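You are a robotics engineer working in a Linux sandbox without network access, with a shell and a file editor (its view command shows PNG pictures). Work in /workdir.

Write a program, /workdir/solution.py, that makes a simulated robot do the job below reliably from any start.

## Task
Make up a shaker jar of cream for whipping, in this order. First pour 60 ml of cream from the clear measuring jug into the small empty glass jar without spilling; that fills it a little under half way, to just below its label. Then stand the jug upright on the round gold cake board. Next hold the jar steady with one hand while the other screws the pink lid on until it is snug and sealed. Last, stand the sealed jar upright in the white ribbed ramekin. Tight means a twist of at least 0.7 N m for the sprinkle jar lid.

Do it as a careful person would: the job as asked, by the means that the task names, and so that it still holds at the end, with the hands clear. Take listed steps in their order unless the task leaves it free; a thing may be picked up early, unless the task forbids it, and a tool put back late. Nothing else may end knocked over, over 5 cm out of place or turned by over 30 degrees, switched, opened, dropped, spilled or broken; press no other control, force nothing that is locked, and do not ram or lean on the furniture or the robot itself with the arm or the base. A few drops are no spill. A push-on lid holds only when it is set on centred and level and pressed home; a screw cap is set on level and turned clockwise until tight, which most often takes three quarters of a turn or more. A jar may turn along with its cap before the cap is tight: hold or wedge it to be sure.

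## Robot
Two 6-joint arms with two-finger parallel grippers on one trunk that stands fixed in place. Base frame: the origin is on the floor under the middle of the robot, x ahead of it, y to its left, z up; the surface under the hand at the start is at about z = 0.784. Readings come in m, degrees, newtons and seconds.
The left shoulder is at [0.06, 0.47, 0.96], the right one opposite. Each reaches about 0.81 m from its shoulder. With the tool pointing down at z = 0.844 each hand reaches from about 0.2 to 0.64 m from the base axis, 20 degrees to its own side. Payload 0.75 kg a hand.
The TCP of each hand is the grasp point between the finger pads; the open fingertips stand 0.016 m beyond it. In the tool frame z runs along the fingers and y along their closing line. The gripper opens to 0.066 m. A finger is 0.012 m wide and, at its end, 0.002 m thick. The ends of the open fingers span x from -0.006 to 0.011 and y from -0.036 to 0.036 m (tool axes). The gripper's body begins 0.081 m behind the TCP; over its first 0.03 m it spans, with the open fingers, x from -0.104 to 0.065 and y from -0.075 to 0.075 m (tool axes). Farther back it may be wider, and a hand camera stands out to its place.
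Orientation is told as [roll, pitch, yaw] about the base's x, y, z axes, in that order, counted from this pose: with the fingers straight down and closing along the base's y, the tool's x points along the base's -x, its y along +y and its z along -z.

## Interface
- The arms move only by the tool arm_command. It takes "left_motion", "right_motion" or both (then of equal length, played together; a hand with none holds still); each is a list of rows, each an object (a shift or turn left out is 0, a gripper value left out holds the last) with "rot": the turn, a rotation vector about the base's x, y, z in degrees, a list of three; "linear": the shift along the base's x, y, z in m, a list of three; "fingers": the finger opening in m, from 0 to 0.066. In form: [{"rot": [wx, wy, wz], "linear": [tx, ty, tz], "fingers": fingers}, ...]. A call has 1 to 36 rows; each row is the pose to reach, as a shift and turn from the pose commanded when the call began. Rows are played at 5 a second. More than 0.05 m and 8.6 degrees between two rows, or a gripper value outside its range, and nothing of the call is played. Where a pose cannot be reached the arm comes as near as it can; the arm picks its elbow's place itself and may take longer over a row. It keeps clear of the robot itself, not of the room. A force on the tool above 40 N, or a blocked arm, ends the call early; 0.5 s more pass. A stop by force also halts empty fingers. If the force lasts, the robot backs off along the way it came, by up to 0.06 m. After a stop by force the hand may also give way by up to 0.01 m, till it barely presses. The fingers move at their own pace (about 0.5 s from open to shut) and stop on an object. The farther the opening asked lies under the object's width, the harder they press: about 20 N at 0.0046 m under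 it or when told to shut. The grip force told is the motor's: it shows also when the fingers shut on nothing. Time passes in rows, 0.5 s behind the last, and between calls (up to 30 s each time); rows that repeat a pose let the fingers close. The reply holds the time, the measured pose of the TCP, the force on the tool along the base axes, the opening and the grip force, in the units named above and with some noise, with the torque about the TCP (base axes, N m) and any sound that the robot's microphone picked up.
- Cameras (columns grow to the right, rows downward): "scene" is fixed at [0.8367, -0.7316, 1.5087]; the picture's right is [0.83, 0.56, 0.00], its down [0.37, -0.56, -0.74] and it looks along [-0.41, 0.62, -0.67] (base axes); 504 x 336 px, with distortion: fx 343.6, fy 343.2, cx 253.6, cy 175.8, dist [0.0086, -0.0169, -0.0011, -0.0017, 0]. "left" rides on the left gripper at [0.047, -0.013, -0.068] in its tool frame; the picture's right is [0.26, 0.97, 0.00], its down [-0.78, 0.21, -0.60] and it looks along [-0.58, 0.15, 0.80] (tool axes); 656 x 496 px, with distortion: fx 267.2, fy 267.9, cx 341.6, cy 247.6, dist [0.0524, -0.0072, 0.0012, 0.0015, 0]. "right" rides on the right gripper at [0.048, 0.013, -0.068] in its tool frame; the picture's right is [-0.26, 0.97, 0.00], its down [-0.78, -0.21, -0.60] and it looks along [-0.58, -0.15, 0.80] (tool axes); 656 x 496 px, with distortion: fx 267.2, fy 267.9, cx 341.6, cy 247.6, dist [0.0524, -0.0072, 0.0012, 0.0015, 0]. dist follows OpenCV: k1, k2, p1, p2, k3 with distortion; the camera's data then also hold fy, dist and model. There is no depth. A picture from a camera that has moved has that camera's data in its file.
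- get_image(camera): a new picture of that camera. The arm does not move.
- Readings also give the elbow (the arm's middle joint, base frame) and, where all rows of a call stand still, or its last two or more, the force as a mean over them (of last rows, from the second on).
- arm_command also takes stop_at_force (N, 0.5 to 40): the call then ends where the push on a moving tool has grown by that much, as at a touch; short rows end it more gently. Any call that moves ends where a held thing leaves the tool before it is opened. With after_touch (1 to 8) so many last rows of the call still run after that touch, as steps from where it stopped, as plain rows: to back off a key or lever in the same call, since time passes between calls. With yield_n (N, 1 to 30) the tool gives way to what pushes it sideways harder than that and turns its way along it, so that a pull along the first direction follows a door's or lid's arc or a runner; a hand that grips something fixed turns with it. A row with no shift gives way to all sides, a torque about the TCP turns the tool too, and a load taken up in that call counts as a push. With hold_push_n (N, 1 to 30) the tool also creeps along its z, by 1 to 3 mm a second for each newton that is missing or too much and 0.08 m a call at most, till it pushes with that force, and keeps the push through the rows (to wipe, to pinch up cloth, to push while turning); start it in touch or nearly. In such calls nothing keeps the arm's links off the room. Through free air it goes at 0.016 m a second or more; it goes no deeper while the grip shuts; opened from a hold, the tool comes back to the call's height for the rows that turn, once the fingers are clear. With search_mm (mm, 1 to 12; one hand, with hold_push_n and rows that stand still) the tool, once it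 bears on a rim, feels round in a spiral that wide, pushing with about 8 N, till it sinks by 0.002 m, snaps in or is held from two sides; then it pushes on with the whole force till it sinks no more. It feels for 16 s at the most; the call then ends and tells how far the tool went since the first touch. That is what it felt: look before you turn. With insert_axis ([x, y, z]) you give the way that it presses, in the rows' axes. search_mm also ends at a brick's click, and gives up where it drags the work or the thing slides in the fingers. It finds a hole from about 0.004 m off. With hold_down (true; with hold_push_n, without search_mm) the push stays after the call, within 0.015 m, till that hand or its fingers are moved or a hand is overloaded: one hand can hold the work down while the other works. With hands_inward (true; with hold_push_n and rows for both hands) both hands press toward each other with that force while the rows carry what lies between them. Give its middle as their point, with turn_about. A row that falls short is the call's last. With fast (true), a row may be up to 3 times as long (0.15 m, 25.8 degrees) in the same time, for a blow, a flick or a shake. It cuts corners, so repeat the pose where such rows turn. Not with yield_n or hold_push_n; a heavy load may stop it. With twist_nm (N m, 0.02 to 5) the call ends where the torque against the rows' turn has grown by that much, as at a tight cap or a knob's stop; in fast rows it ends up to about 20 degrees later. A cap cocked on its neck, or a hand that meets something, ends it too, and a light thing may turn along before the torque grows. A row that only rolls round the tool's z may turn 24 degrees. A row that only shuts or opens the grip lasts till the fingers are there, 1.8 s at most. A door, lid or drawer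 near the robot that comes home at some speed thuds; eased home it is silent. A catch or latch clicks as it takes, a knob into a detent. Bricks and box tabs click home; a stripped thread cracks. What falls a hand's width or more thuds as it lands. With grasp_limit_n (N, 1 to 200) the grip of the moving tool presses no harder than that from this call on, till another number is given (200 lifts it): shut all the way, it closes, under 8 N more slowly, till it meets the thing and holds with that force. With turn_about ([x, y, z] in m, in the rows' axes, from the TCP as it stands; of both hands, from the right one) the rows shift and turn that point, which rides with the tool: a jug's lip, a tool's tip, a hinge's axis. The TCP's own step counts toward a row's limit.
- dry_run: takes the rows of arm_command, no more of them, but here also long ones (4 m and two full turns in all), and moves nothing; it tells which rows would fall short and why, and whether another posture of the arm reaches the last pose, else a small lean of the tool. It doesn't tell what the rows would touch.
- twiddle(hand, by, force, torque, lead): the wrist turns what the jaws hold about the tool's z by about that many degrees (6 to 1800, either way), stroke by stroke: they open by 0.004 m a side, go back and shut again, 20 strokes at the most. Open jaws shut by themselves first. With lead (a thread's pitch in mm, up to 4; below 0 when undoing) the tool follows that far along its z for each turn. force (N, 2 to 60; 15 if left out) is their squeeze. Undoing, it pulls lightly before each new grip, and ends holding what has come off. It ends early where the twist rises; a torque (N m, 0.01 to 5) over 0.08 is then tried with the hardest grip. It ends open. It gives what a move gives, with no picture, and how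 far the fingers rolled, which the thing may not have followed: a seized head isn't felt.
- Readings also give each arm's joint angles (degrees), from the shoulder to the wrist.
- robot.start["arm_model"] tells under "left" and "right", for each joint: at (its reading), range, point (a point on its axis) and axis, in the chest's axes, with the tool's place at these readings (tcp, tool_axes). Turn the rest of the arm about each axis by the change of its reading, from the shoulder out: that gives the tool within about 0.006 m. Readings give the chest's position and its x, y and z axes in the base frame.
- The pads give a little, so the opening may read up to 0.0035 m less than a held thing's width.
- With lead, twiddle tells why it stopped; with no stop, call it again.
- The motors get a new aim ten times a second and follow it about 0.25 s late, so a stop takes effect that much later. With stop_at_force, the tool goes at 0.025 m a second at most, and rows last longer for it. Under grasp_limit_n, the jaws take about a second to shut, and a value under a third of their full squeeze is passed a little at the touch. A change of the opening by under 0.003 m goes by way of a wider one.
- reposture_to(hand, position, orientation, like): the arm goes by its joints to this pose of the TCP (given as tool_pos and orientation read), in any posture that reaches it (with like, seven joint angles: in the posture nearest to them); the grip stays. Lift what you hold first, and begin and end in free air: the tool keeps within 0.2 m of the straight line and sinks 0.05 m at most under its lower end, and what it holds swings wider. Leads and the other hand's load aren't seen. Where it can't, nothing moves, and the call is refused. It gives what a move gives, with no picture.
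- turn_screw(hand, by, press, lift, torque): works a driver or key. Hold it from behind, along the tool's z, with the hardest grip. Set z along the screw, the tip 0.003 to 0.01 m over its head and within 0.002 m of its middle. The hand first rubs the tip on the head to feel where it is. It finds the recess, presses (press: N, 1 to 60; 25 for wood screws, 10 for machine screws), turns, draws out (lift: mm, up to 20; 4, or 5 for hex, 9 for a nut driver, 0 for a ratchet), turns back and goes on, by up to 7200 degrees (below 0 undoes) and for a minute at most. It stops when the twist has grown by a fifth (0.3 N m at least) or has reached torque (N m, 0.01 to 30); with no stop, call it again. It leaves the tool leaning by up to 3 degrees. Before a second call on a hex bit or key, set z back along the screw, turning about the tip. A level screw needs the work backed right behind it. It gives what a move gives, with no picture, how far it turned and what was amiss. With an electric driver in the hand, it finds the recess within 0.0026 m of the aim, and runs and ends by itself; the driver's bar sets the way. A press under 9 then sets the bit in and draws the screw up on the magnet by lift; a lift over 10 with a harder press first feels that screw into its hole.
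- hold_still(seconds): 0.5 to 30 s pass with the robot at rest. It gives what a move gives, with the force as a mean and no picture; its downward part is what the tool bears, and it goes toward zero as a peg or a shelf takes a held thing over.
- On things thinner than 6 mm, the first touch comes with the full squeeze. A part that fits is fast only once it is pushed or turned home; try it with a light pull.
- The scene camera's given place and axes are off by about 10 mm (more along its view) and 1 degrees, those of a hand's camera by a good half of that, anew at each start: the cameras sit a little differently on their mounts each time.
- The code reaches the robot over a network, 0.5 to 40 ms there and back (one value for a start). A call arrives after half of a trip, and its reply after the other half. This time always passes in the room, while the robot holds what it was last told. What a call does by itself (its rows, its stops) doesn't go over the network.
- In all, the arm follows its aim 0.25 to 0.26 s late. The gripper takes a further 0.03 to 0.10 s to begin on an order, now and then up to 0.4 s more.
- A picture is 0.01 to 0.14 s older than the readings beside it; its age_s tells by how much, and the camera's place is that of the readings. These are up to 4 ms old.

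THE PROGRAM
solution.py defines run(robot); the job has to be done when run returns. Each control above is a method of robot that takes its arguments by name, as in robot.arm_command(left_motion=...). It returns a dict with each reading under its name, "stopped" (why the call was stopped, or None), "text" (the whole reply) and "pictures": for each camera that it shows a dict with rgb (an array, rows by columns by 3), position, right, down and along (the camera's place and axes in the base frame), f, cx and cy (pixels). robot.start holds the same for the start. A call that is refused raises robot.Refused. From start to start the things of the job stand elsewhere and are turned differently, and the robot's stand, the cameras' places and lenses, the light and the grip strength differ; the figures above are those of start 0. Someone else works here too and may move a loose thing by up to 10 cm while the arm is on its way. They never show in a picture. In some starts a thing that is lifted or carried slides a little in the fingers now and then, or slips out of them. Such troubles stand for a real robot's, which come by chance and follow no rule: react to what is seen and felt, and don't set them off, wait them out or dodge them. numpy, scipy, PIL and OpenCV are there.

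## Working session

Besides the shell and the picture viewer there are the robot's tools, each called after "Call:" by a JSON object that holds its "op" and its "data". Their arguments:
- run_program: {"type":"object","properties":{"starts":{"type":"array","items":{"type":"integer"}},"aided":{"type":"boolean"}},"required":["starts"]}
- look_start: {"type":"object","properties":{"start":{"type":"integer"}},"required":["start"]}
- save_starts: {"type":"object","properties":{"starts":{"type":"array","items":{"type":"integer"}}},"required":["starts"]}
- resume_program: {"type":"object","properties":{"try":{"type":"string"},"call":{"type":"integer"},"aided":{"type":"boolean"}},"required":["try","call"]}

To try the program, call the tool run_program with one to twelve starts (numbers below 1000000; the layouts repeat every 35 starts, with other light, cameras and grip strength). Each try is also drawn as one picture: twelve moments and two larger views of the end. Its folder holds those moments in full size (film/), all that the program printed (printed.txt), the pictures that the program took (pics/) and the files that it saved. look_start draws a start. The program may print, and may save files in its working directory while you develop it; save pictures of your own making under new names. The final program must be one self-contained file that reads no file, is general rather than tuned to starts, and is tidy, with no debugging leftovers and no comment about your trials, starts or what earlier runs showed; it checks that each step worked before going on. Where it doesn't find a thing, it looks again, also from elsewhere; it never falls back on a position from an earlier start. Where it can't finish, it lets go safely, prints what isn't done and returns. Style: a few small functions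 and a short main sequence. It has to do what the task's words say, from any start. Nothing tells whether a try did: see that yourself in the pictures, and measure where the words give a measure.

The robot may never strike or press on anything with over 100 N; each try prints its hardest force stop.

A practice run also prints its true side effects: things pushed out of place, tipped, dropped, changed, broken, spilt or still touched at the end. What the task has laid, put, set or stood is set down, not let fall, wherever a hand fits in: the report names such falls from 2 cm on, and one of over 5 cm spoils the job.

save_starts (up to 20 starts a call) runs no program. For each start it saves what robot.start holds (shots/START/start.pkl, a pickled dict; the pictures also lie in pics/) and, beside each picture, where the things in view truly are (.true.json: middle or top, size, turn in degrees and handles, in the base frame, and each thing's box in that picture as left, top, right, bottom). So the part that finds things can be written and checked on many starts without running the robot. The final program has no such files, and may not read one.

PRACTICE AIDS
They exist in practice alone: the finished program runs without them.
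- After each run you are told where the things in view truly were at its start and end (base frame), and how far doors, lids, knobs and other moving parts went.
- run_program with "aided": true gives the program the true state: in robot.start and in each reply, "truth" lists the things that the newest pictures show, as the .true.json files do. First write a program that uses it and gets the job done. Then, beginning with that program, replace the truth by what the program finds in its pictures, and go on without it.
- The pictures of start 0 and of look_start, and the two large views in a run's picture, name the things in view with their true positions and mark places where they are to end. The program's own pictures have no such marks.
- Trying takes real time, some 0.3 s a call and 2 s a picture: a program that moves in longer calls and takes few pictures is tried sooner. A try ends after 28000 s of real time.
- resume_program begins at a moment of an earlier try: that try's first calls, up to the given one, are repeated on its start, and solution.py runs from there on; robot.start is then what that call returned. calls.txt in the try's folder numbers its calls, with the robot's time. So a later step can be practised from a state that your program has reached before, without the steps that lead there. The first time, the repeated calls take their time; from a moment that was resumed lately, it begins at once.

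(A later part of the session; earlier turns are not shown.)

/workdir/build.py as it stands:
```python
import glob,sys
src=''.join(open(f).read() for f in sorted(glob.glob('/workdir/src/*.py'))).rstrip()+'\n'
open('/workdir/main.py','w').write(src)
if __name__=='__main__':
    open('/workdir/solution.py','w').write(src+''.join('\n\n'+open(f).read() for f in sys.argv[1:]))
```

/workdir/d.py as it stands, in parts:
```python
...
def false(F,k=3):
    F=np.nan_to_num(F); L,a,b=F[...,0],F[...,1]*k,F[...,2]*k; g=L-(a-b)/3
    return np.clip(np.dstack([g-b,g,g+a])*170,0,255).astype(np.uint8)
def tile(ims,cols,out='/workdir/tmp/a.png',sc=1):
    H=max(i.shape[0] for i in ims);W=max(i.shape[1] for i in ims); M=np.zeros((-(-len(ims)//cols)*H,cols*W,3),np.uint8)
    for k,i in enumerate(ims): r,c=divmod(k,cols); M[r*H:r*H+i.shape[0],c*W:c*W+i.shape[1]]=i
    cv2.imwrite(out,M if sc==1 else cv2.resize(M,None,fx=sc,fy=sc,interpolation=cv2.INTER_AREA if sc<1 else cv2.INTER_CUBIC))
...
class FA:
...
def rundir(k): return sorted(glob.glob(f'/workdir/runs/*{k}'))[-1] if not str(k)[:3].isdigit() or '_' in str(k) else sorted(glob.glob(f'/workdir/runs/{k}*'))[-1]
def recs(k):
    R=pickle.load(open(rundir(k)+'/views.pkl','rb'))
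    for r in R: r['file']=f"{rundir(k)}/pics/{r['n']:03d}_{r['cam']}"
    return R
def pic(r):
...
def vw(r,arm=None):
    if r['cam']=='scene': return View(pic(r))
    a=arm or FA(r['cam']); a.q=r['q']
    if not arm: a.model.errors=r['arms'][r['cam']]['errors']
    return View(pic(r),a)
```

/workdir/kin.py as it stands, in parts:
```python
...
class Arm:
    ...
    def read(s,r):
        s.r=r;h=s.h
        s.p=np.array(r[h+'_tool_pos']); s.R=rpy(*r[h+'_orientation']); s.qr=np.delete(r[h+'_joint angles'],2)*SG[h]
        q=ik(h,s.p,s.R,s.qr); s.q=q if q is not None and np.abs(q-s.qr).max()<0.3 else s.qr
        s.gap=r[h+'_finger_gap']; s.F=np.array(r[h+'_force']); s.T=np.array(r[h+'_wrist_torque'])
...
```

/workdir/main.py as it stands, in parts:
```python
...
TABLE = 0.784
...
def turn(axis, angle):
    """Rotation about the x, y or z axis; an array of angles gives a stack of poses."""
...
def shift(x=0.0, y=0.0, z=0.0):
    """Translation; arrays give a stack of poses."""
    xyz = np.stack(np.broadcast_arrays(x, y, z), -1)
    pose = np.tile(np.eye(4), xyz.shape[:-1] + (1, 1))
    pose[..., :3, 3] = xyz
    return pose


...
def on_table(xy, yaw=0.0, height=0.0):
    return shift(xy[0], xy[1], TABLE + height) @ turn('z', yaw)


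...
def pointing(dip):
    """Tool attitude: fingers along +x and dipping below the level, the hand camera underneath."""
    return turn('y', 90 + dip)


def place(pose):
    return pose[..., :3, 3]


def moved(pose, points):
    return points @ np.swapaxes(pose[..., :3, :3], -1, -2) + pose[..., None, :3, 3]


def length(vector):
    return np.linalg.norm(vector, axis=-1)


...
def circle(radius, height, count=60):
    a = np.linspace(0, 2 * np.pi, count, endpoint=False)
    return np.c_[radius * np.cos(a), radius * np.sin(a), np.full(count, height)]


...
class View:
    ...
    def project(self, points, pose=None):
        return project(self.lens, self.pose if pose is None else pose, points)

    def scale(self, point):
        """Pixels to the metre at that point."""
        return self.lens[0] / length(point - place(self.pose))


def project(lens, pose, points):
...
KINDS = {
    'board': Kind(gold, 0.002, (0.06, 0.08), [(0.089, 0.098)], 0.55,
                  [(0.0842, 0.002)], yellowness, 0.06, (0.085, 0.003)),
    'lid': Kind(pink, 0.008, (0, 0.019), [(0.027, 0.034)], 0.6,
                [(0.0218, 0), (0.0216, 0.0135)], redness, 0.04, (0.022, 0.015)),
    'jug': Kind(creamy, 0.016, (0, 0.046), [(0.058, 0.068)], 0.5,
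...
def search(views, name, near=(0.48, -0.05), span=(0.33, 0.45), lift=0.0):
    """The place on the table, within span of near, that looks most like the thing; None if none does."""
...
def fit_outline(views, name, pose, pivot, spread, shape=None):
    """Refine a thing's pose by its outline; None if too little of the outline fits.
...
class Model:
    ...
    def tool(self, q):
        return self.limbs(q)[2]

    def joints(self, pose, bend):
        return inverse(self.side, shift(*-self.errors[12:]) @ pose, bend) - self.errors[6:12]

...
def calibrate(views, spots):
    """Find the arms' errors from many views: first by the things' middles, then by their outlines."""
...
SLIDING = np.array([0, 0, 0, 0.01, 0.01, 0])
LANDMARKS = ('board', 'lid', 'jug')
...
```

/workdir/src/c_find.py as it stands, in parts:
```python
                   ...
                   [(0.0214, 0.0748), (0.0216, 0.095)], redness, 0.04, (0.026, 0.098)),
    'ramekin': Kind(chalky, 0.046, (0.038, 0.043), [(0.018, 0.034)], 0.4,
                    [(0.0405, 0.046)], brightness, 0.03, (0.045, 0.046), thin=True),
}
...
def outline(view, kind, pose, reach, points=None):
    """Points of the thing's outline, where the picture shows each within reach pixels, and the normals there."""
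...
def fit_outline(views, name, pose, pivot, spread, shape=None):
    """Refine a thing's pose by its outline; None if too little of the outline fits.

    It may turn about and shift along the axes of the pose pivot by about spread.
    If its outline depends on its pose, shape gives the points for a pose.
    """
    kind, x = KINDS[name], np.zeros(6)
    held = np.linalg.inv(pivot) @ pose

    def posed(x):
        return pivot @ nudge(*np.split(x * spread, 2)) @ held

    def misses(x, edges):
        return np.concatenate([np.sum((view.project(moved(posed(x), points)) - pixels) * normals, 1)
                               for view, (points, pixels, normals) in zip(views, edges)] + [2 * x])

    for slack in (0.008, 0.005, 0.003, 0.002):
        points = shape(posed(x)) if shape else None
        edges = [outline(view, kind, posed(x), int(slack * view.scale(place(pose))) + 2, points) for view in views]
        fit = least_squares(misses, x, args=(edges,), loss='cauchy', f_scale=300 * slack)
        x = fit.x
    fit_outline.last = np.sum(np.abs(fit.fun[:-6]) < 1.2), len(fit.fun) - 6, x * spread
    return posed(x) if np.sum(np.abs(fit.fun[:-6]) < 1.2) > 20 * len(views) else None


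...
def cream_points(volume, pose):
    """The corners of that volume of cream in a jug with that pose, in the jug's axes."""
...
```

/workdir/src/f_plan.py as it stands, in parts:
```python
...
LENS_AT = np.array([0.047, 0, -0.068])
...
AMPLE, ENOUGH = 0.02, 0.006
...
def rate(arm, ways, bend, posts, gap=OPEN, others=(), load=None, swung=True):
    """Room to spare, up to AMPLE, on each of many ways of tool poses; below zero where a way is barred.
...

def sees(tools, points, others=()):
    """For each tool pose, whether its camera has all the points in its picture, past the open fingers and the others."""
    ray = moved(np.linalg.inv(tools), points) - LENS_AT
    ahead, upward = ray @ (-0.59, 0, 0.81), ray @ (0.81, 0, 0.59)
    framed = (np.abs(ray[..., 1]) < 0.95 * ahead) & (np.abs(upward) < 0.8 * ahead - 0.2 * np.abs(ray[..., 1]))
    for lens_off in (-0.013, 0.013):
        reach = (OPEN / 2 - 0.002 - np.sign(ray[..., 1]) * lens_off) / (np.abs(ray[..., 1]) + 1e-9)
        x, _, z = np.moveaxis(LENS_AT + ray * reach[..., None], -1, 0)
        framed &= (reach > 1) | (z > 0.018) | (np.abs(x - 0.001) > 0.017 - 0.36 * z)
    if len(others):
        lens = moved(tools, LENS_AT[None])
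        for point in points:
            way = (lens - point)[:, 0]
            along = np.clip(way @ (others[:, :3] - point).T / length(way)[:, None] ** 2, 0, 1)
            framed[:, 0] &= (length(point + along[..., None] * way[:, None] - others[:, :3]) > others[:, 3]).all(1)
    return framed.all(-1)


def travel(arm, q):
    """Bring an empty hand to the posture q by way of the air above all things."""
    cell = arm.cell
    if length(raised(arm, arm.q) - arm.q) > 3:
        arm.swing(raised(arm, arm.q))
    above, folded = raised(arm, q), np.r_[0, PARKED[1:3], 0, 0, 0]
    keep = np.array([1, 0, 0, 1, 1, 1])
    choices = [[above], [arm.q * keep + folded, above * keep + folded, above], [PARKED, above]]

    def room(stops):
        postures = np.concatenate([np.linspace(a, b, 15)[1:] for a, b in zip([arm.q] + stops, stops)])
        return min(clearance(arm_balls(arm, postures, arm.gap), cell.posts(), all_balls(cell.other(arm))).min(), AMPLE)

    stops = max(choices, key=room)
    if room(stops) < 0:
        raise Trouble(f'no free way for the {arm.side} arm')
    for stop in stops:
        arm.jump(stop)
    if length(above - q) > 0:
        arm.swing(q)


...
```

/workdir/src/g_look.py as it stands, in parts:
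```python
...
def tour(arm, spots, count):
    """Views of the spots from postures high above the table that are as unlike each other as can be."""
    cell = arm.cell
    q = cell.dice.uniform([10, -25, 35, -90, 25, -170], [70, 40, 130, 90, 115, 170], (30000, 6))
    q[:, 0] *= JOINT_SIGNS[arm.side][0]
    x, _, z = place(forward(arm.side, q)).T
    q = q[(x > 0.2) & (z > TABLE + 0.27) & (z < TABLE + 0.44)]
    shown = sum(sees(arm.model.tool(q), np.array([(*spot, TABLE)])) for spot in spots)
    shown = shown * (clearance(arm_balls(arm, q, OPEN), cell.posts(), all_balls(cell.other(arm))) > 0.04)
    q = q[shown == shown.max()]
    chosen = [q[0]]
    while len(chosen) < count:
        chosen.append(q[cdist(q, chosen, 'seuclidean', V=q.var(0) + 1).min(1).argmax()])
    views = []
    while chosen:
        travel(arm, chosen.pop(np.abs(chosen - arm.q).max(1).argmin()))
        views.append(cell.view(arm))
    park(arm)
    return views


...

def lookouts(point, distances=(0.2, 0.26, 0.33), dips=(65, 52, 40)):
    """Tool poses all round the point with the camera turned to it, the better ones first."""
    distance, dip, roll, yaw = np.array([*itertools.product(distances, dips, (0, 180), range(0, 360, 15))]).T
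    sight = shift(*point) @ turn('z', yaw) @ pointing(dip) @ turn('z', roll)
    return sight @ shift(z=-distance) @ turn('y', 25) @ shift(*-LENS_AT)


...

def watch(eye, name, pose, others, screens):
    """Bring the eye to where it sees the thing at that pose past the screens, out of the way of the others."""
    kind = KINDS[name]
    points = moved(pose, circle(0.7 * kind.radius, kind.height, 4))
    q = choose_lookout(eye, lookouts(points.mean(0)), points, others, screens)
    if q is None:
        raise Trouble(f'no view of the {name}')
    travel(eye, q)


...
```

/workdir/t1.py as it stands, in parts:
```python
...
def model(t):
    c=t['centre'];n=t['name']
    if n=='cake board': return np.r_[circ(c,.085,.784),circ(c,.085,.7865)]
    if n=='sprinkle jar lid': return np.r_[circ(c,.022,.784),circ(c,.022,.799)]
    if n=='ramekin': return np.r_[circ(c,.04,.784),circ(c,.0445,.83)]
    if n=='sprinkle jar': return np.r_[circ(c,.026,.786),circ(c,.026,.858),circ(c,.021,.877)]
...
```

```bash
cd /workdir && cat > t11.py <<'E'
from d import *
ims=[]
for k,off in (('014_start6',(.0055,-.003)),('014_start0',(.002,.0017))):
    R=recs(k); t=np.array(R[5]['truth']['ramekin'][:2])+off
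    V=[]; A={h:FA(h) for h in('left','right')}
    V=[vw(r,A[r['cam']]) for r in R[1:23]]; sv=vw(R[0]); sp={n:search([sv],n) for n in LANDMARKS}; calibrate(V,sp)
    pickle.dump((V,sp,R[5]['truth']),open(f'tmp/V_{k}.pkl','wb'))
    for v in V[::2][:10]:
        c=v.project(np.array([[*t,TABLE+.025]]))[0]; s=v.scale(np.r_[t,TABLE+.025])*.07; S=150/s
        M=np.array([[S,0,150-c[0]*S],[0,S,150-c[1]*S]]); im=cv2.warpAffine(false(v.colour,1),M,(300,300),flags=cv2.INTER_CUBIC)
        for p in v.project(moved(on_table(t),circle(.0405,.046,12))): cv2.circle(im,tuple((M@[*p,1]).round().astype(int)),1,(0,0,255),-1)
        ims.append(im)
tile(ims,5)
E
python t11.py
```

```text
Traceback (most recent call last):
  File "/workdir/t11.py", line 6, in <module>
    V=[vw(r,A[r['cam']]) for r in R[1:23]]; sv=vw(R[0]); sp={n:search([sv],n) for n in LANDMARKS}; calibrate(V,sp)
       ~~^^^^^^^^^^^^^^^
  File "/workdir/d.py", line 45, in vw
    return View(pic(r),a)
                ~~~^^^
  File "/workdir/d.py", line 40, in pic
    p=json.load(open(r['file']+'.json')); p['rgb']=cv2.imread(r['file']+'.png')[...,::-1]; return p
                ~~~~^^^^^^^^^^^^^^^^^^^
FileNotFoundError: [Errno 2] No such file or directory: '/workdir/runs/014_start6/pics/006_left.json'
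```

View /workdir/tmp/a.png

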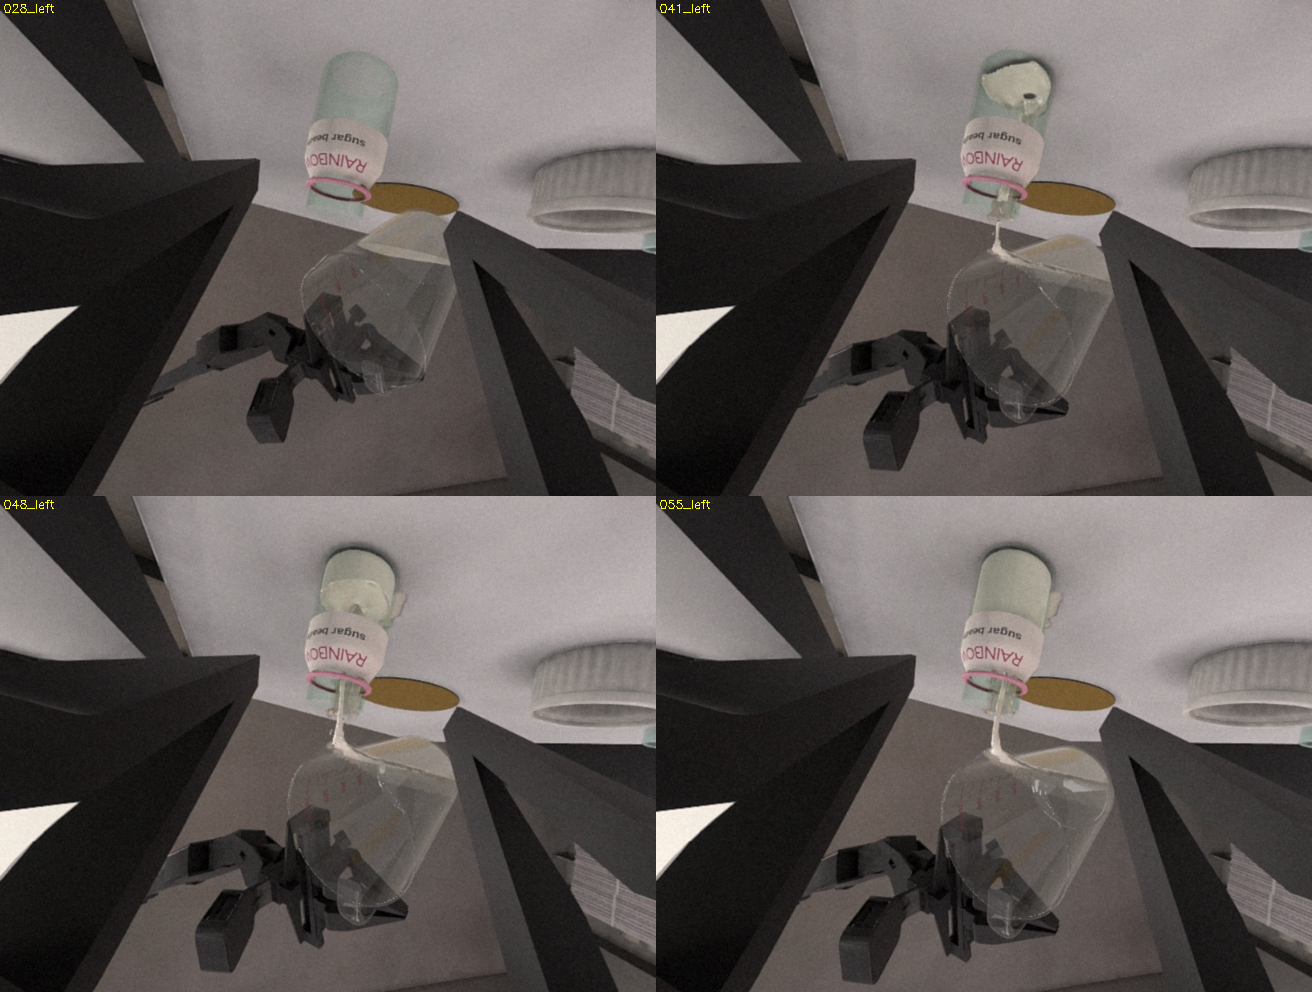

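```bash
cd /workdir && ls runs/014_start6/pics runs/014_start0/pics | tr '\n' ' '; head -12 runs/014_start6/calls.txt; df -h /workdir | tail -1
```

```text
runs/014_start0/pics: 000_left.json 000_left.png 000_right.json 000_right.png 000_scene.json 000_scene.png 001_scene.json 001_scene.png 007_left.json 007_left.png 010_left.json 010_left.png 014_left.json 014_left.png 017_left.json 017_left.png 021_left.json 021_left.png 024_left.json 024_left.png 028_left.json 028_left.png 032_left.json 032_left.png 035_left.json 035_left.png 039_left.json 039_left.png 042_left.json 042_left.png 047_right.json 047_right.png 051_right.json 051_right.png 054_right.json 054_right.png 058_right.json 058_right.png 061_right.json 061_right.png 065_right.json 065_right.png 068_right.json 068_right.png 072_right.json 072_right.png 075_right.json 075_right.png 079_right.json 079_right.png 082_right.json 082_right.png 093_left.json 093_left.png 100_left.json 100_left.png 108_left.json 108_left.png  runs/014_start6/pics: 000_left.json 000_left.png 000_right.json 000_right.png 000_scene.json 000_scene.png 001_scene.json 001_scene.png 007_left.json 007_left.png 010_left.json 010_left.png 014_left.json 014_left.png 017_left.json 017_left.png 021_left.json 021_left.png 024_left.json 024_left.png 028_left.json 028_left.png 032_left.json 032_left.png 035_left.json 035_left.png 039_left.json 039_left.png 042_left.json 042_left.png 047_right.json 047_right.png 051_right.json 051_right.png 054_right.json 054_right.png 058_right.json 058_right.png 061_right.json 061_right.png 065_right.json 065_right.png 068_right.json 068_right.png 072_right.json 072_right.png 075_right.json 075_right.png 079_right.json 079_right.png 082_right.json 082_right.png 1 0.1 s get_image
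2 1.9 s reposture_to
3 3.8 s reposture_to
4 6.1 s reposture_to
5 7.1 s hold_still
6 7.2 s get_image
7 9.0 s reposture_to
8 10.0 s hold_still
9 10.1 s get_image
10 11.5 s reposture_to
11 12.5 s hold_still
12 12.6 s get_image
/dev/vda        252G  2.1G   80G   3% /
```

```bash
cd /workdir && python - <<'E'
s=open('d.py').read()
s=s.replace("""    for r in R: r['file']=f"{rundir(k)}/pics/{r['n']:03d}_{r['cam']}"
""","""    F=sorted(glob.glob(rundir(k)+'/pics/*.png'),key=lambda f:int(f.split('/')[-1].split('_')[0]))[-len(R):]
    for r,f in zip(R,F): r['file']=f[:-4]; assert f.endswith(r['cam']+'.png')
""")
open('d.py','w').write(s)
E
python t11.py
```

```text
(no output)
```

View /workdir/tmp/a.png

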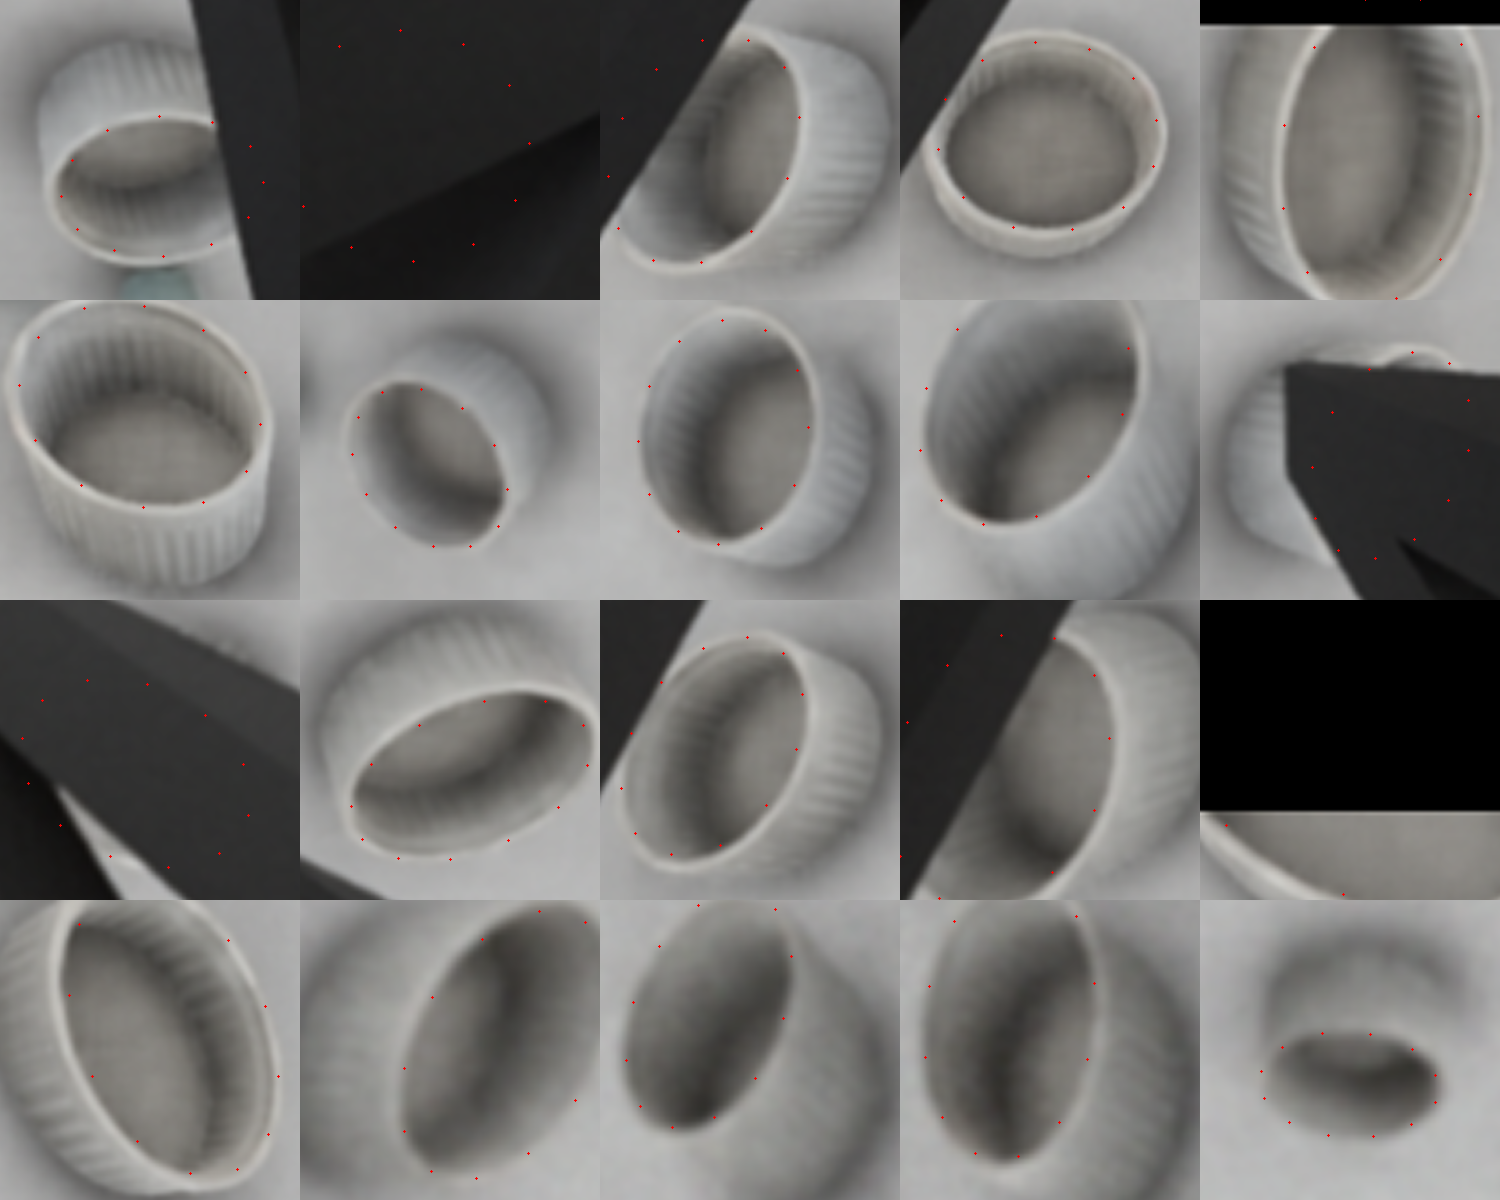

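```bash
cd /workdir && cat > t12.py <<'E'
from d import *
for k in ('014_start6','014_start0'):
    V,sp,t=pickle.load(open(f'tmp/V_{k}.pkl','rb'))
    T={n:np.array(t[n][:2]) for n in t}; N=['board','lid','jar']
    M,_=cv2.estimateAffinePartial2D(np.array([T[n] for n in N]),np.array([sp[n] for n in N])); tt=M@[*T['ramekin'],1]
    s=search(V,'ramekin',tt,.1); print(k,(s-tt)*1000,search.last[0].max())
    for r in (.042,.043,.044):
        for h in (.044,.045,.046):
            KINDS['ramekin'].points=circle(r,h); p=fit_outline(V,'ramekin',on_table(s),on_table(s),SLIDING); print(r,h,fit_outline.last[:2],(place(p)[:2]-tt)*1000)
    KINDS['ramekin'].points=circle(.043,.045); KINDS['ramekin'].mark=(.041,.046); KINDS['ramekin'].blank=[(.018,.036)]
    for v in V:
        s=search([v],'ramekin',tt,.14); m=search.last[0].max()
        if s is not None:
            p=fit_outline([v],'ramekin',on_table(s),on_table(s),SLIDING); print('  ',round(m,2),(s-tt)*1000,fit_outline.last[:2],p is not None and (place(p)[:2]-tt)*1000)
        else: print('  ',round(m,2))
E
python t12.py
```

```text
014_start6 [-4.  1.] 0.5966501
0.042 0.044 (np.int64(610), 854) [-0.708  0.055]
0.042 0.045 (np.int64(707), 855) [-1.138 -0.313]
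0.042 0.046 (np.int64(757), 852) [-1.396 -0.337]
0.043 0.044 (np.int64(759), 850) [-0.041  0.348]
0.043 0.045 (np.int64(820), 850) [-0.542  0.199]
0.043 0.046 (np.int64(842), 853) [-0.998  0.126]
0.044 0.044 (np.int64(712), 849) [0.625 0.676]
0.044 0.045 (np.int64(753), 849) [0.235 0.458]
0.044 0.046 (np.int64(754), 849) [-0.198  0.169]
   0.73 [-3.5 -1. ] (np.int64(42), 42) [-0.016 -0.998]
   0.35
   0.61 [-126.   -68.5] (np.int64(8), 8) False
   0.68 [-26. -76.] (np.int64(6), 11) False
   0.72 [-3.5  1.5] (np.int64(34), 34) [-0.616  0.646]
   0.77 [-1.   1.5] (np.int64(51), 51) [-0.319  0.308]
   0.78 [-1.   1.5] (np.int64(47), 47) [-0.555 -0.293]
   0.76 [-3.5  1.5] (np.int64(60), 60) [-0.496 -0.089]
   0.77 [-1.   1.5] (np.int64(46), 46) [-0.926 -0.559]
   0.72 [-1.   1.5] (np.int64(43), 44) [-0.229 -0.43 ]
   0.73 [-1.   1.5] (np.int64(60), 60) [0.018 0.501]
   0.64 [-8.5 -3.5] (np.int64(21), 21) [-0.675 -0.775]
   0.73 [-3.5 -1. ] (np.int64(58), 58) [-0.161  0.673]
   0.76 [-3.5 -1. ] (np.int64(49), 51) [-0.681  1.134]
   0.75 [-3.5 -1. ] (np.int64(60), 60) [-1.072  0.748]
   0.76 [-3.5 -1. ] (np.int64(60), 60) [-1.402  0.453]
   0.74 [-3.5 -1. ] (np.int64(46), 46) [-0.462  0.286]
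   0.75 [-3.5 -1. ] (np.int64(56), 59) [-0.282  0.467]
   0.47 [-23.5  -1. ] (np.int64(7), 7) False
   0.69 [-131.   -18.5] (np.int64(6), 8) False
   0.8 [-1. -1.] (np.int64(45), 45) [-0.757  0.56 ]
   0.73 [-3.5 -1. ] (np.int64(59), 59) [-0.565  2.052]
014_start0 [-3.5 -1. ] 0.6902755
0.042 0.044 (np.int64(662), 875) [-1.147  0.212]
0.042 0.045 (np.int64(699), 875) [-1.503 -0.106]
0.042 0.046 (np.int64(711), 874) [-1.827  0.095]
0.043 0.044 (np.int64(758), 871) [-0.453  0.632]
0.043 0.045 (np.int64(800), 872) [-0.99   0.349]
0.043 0.046 (np.int64(826), 872) [-1.522  0.105]
0.044 0.044 (np.int64(693), 865) [0.365 1.2  ]
0.044 0.045 (np.int64(733), 865) [-0.08   0.819]
0.044 0.046 (np.int64(721), 866) [-0.601  0.066]
   0.64 [-56.  -93.5] (np.int64(3), 6) False
   0.76 [-6.   1.5] (np.int64(41), 41) [-2.963 -0.006]
   0.76 [-3.5 -1. ] (np.int64(60), 60) [-1.355 -0.044]
   0.41 [-48.5  44. ] (np.int64(0), 2) False
   0.75 [-3.5  1.5] (np.int64(45), 46) [-0.956  0.57 ]
   0.42 [ 36.5 101.5] (np.int64(1), 1) False
   0.61 [-3.5 -1. ] (np.int64(30), 30) [-0.904 -0.084]
   0.75 [-1.   1.5] (np.int64(43), 44) [-0.32   0.233]
   0.35
   0.57 [-3.5 -1. ] (np.int64(29), 29) [-1.609  0.213]
   0.74 [-3.5  1.5] (np.int64(59), 60) [-1.116  0.305]
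   0.72 [-3.5 -1. ] (np.int64(49), 51) [-0.418  0.728]
   0.71 [-3.5  1.5] (np.int64(52), 53) [-0.791  1.154]
   0.3
   0.65 [-3.5 -1. ] (np.int64(49), 49) [-1.037  1.549]
   0.74 [-3.5 -1. ] (np.int64(51), 53) [-1.076  0.599]
   0.69 [-3.5 -1. ] (np.int64(58), 58) [-1.352  0.619]
   0.68 [-3.5 -1. ] (np.int64(33), 42) [-1.261  0.19 ]
   0.64 [-3.5 -1. ] (np.int64(47), 54) [-1.502  0.036]
   0.65 [-3.5 -3.5] (np.int64(36), 51) [-2.364  0.146]
   0.65 [-3.5 -1. ] (np.int64(36), 50) [-1.174  0.238]
   0.71 [-3.5 -1. ] (np.int64(60), 60) [-1.097  0.276]
```

```bash
cd /workdir && python - <<'E'
p='/workdir/src/c_find.py'; s=open(p).read()
s=s.replace("(0.038, 0.043), [(0.018, 0.034)], 0.4,","(0.041, 0.046), [(0.018, 0.036)], 0.4,").replace("[(0.0405, 0.046)]","[(0.0431, 0.0455)]").replace("> 20 * len(views) else","> 12 + 8 * len(views) else")
open(p,'w').write(s)
E
cat > t12.py <<'E'
from d import *
for k in ('014_start6','014_start0'):
    V,sp,t=pickle.load(open(f'tmp/V_{k}.pkl','rb'))
    P=on_table(sp['jug']); E=[outline(v,KINDS['jug'],P,3,cream_points(207e-6,P)) for v in V]
    def res(x):
        o=[]
        for v,(p,px,n) in zip(V,E):
            top=p[:,2]>.01; u=p[:,:2]/length(p[:,:2])[:,None]
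            q=np.c_[u*np.where(top,x[0],x[2])[:,None]+x[4:6],np.where(top,x[1],x[3])]
            o.append(np.sum((v.project(moved(P,q))-px)*n,1))
        return np.concatenate(o)
    f=least_squares(res,[.05,.03,.0485,.003,0,0],loss='cauchy',f_scale=.5,x_scale=.001); print(k,f.x*1000,np.abs(f.fun).mean())
R=recs('014_start0'); ims=[]
for r in R[-3:]:
    v=vw(r); a=r['arms']['right']; P=a['pose']@np.linalg.inv(a['grip']) if a['load'] else r['things']['jug']
    c=v.project(moved(P,np.array([[0,0,.04]])))[0]; S=3; M=np.array([[S,0,300-c[0]*S],[0,S,300-c[1]*S]]); im=cv2.warpAffine(false(v.colour,1.5),M,(600,600),flags=cv2.INTER_CUBIC)
    p,px,n=outline(v,KINDS['jug'],P,8,cream_points(207e-6,P))
    for x in v.project(moved(P,p)): cv2.circle(im,tuple((M@[*x,1]).round().astype(int)),1,(0,0,255),-1)
    for x in px: cv2.circle(im,tuple((M@[*x,1]).round().astype(int)),1,(255,0,0),-1)
    ims.append(im); print(place(v.pose))
tile(ims,3)
E
python t12.py
```

```text
014_start6 [50.054 29.959 48.38   2.93   0.002  0.002] 0.28886379601405376
014_start0 [50.235 30.42  48.129  2.673 -0.014  0.073] 0.41165605497429186
[ 0.208 -0.15   1.   ]
[ 0.208 -0.15   1.   ]
[ 0.208 -0.149  1.001]
```

View /workdir/tmp/a.png

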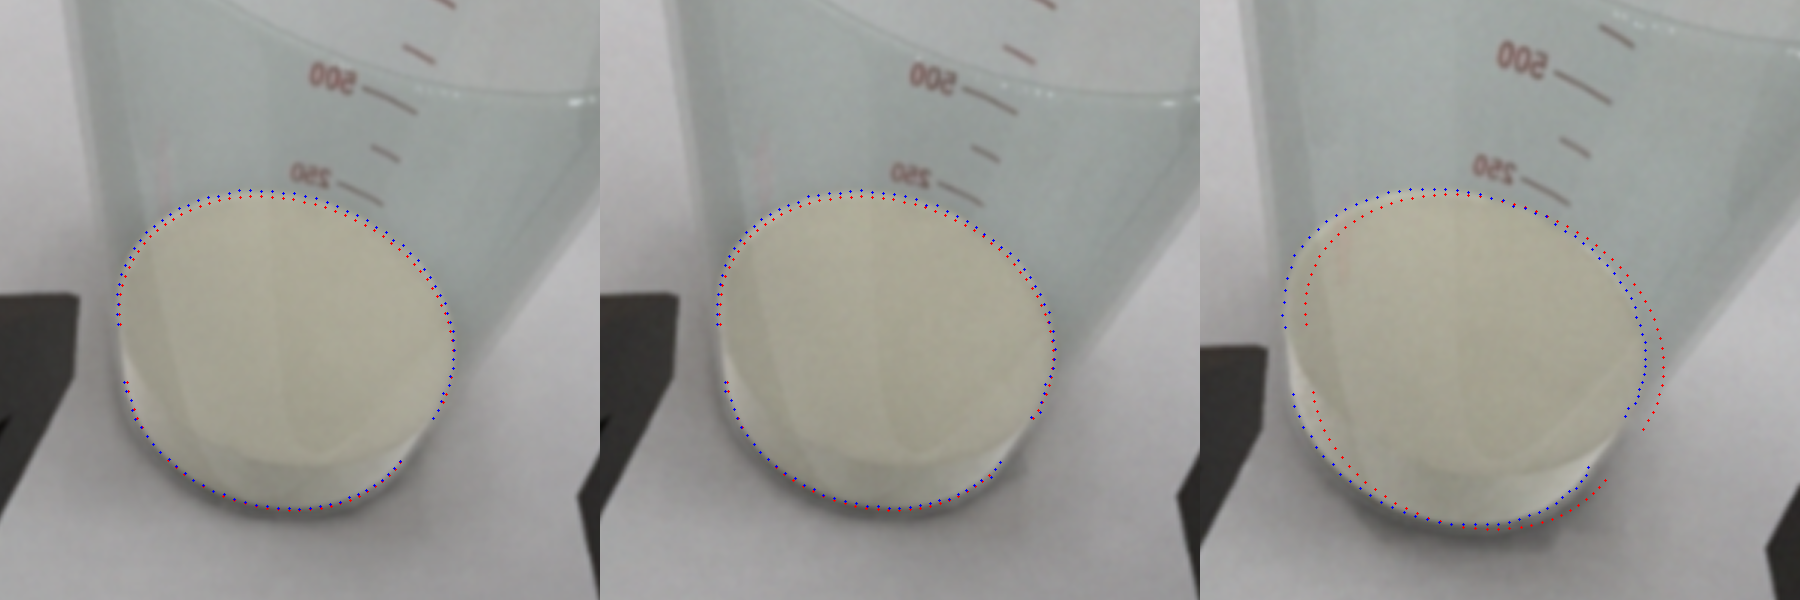

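```bash
cd /workdir && python - <<'E'
p='/workdir/src/f_plan.py'; s=open(p).read()
a=s.index("def sees"); b=s.index("def travel")
s=s[:a]+'''def sees(tools, point, screens=()):
    """For each tool pose, whether its camera has the point in its picture, past the open fingers and the balls screens."""
    ray = moved(np.linalg.inv(tools), point[None])[:, 0] - LENS_AT
    ahead, upward, aside = ray @ (-0.59, 0, 0.81), ray @ (0.81, 0, 0.59), np.abs(ray[:, 1])
    shown = (aside < 0.95 * ahead) & (np.abs(upward) < 0.8 * ahead - 0.2 * aside)
    for to_finger in (0.018, 0.044):
        reach = to_finger / (aside + 1e-9)
        x, _, z = (LENS_AT + ray * reach[:, None]).T
        shown &= (reach > 1) | (z > 0.018) | (np.abs(x - 0.001) > 0.017 - 0.36 * z)
    if len(screens):
        way, balls = moved(tools, LENS_AT[None])[:, 0] - point, screens[:, :3] - point
        along = np.clip(way @ balls.T / length(way)[:, None] ** 2, 0, 1)
        shown &= (length(along[..., None] * way[:, None] - balls) > screens[:, 3]).all(1)
    return shown


'''+s[b:]
open(p,'w').write(s)
p='/workdir/src/g_look.py'; s=open(p).read()
s=s.replace("np.array([(*spot, TABLE)])","np.r_[spot, TABLE]")
a=s.index("def lookouts"); b=s.index("def watch")
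s=s[:a]+'''def lookouts(point):
    """Tool poses all round the point with the camera turned to it, the better ones first."""
    choices = itertools.product((0.2, 0.26, 0.33, 0.42), (65, 52, 40, 30), (0, 180), range(0, 360, 15))
    distance, dip, roll, yaw = np.array(list(choices)).T
    sight = shift(*point) @ turn('z', yaw) @ pointing(dip) @ turn('z', roll)
    return sight @ shift(z=-distance) @ turn('y', 25) @ shift(*-LENS_AT)


def choose_lookout(eye, tools, points, others, screens):
    """A posture, from those tool poses, that is clear of the others and shows the points past the screens, or None."""
    posts = eye.cell.posts()
    room = np.concatenate([rate(eye, tools[:, None], bend, posts, others=others) for bend in (1, -1)])
    q = np.concatenate([eye.model.joints(tools, bend) for bend in (1, -1)])[room > ENOUGH]
    merit = (room - np.tile(np.linspace(0, 0.012, len(tools)), 2))[room > ENOUGH] - 2e-5 * np.abs(q - eye.q).max(1)
    aside = posts[cdist(posts[:, :2], points[:, :2]).min(1) > posts[:, 2] + 0.03]
    things = [(x, y, TABLE + top - radius * part, radius) for x, y, radius, top in aside for part in (0.7, 1.7)]
    shown = np.mean([sees(eye.model.tool(q), point, np.array([*screens, *things])) for point in points], 0)
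    return q[np.argmax(merit + 0.05 * shown + (shown > 0.7))] if (shown > 0.7).any() else None


'''+s[b:]
open(p,'w').write(s)
E
python build.py dbg.py; ls runs/014_start0/*.pkl; echo /workdir/runs/014_start0/state_71_pour_cream.pkl > tmp/resume.txt
```

```text
runs/014_start0/state_0_look_around.pkl
runs/014_start0/state_71_pour_cream.pkl
runs/014_start0/views.pkl
```

Call:
{"op": "run_program", "data": {"starts": [6,0], "aided": true}}

```text
start 6: the program ran to its end; ended at 257 s after 198 calls; force stops 0; side effects: jug is still touched; picture: runs/015_start6/film.png
truly, at the start (base frame, m): measuring jug middle [0.292, -0.104, 0.856], turned -8.0 degrees; sprinkle jar middle [0.336, 0.073, 0.83], turned -134.0 degrees; cake board middle [0.525, -0.127, 0.785], turned -34.0 degrees; ramekin middle [0.558, 0.105, 0.807], turned 123.0 degrees; sprinkle jar lid middle [0.4, 0.215, 0.791], turned -90.0 degrees; bundled apron middle [0.368, 0.452, 0.844], turned -82.0 degrees; bundled apron middle [0.37, 0.465, 0.806], turned -90.0 degrees
truly, at the end (base frame, m): measuring jug middle [0.451, 0.009, 0.887], turned -26.0 degrees; sprinkle jar middle [0.336, 0.073, 0.83], turned -134.0 degrees; cake board middle [0.525, -0.127, 0.785], turned -34.0 degrees; ramekin middle [0.558, 0.105, 0.807], turned 123.0 degrees; candle cup middle [0.68, 0.115, 0.806], turned -90.0 degrees; sprinkle jar lid middle [0.413, 0.203, 0.791], turned -88.0 degrees; bundled apron middle [0.368, 0.452, 0.844], turned -82.0 degrees; bundled apron middle [0.37, 0.465, 0.806], turned -90.0 degrees
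oal, swept(arm, tools, plan.bend), swept(arm, tools[-4:-2], plan.bend))
    ~~~~~^^^^^^^^^^^^^^^^^^^^^^^^^^^^^^^^^^^^^^^^^^^^^^^^^^^^^^^^^^^^^^^^^^^^^^^^^^^^^^^^^^^^^^^^^^^^^^
  File "solution.py", line 887, in watch
    raise Trouble(f'no view of the {name}')
<run_path>.Trouble: no view of the jug

start 0: the program ran to its end; ended at 105 s after 91 calls; force stops 0; side effects: jug is still touched; picture: runs/015_start0/film.png
truly, at the start (base frame, m): measuring jug middle [0.352, -0.231, 0.856], turned 57.0 degrees; sprinkle jar middle [0.542, -0.04, 0.83], turned 31.0 degrees; cake board middle [0.677, -0.231, 0.785], turned -110.0 degrees; ramekin middle [0.612, 0.192, 0.807], turned 134.0 degrees; sprinkle jar lid middle [0.462, 0.15, 0.791], turned -90.0 degrees; bundled apron middle [0.368, 0.452, 0.844], turned -82.0 degrees
truly, at the end (base frame, m): measuring jug middle [0.353, -0.23, 0.868], turned 57.0 degrees; sprinkle jar middle [0.542, -0.04, 0.83], turned 31.0 degrees; cake board middle [0.677, -0.231, 0.785], turned -110.0 degrees; ramekin middle [0.612, 0.192, 0.807], turned 134.0 degrees; sprinkle jar lid middle [0.462, 0.15, 0.791], turned -90.0 degrees; candle cup middle [0.742, 0.05, 0.806], turned -90.0 degrees
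oal, swept(arm, tools, plan.bend), swept(arm, tools[-4:-2], plan.bend))
    ~~~~~^^^^^^^^^^^^^^^^^^^^^^^^^^^^^^^^^^^^^^^^^^^^^^^^^^^^^^^^^^^^^^^^^^^^^^^^^^^^^^^^^^^^^^^^^^^^^^
  File "solution.py", line 887, in watch
    raise Trouble(f'no view of the {name}')
<run_path>.Trouble: no view of the jug
```

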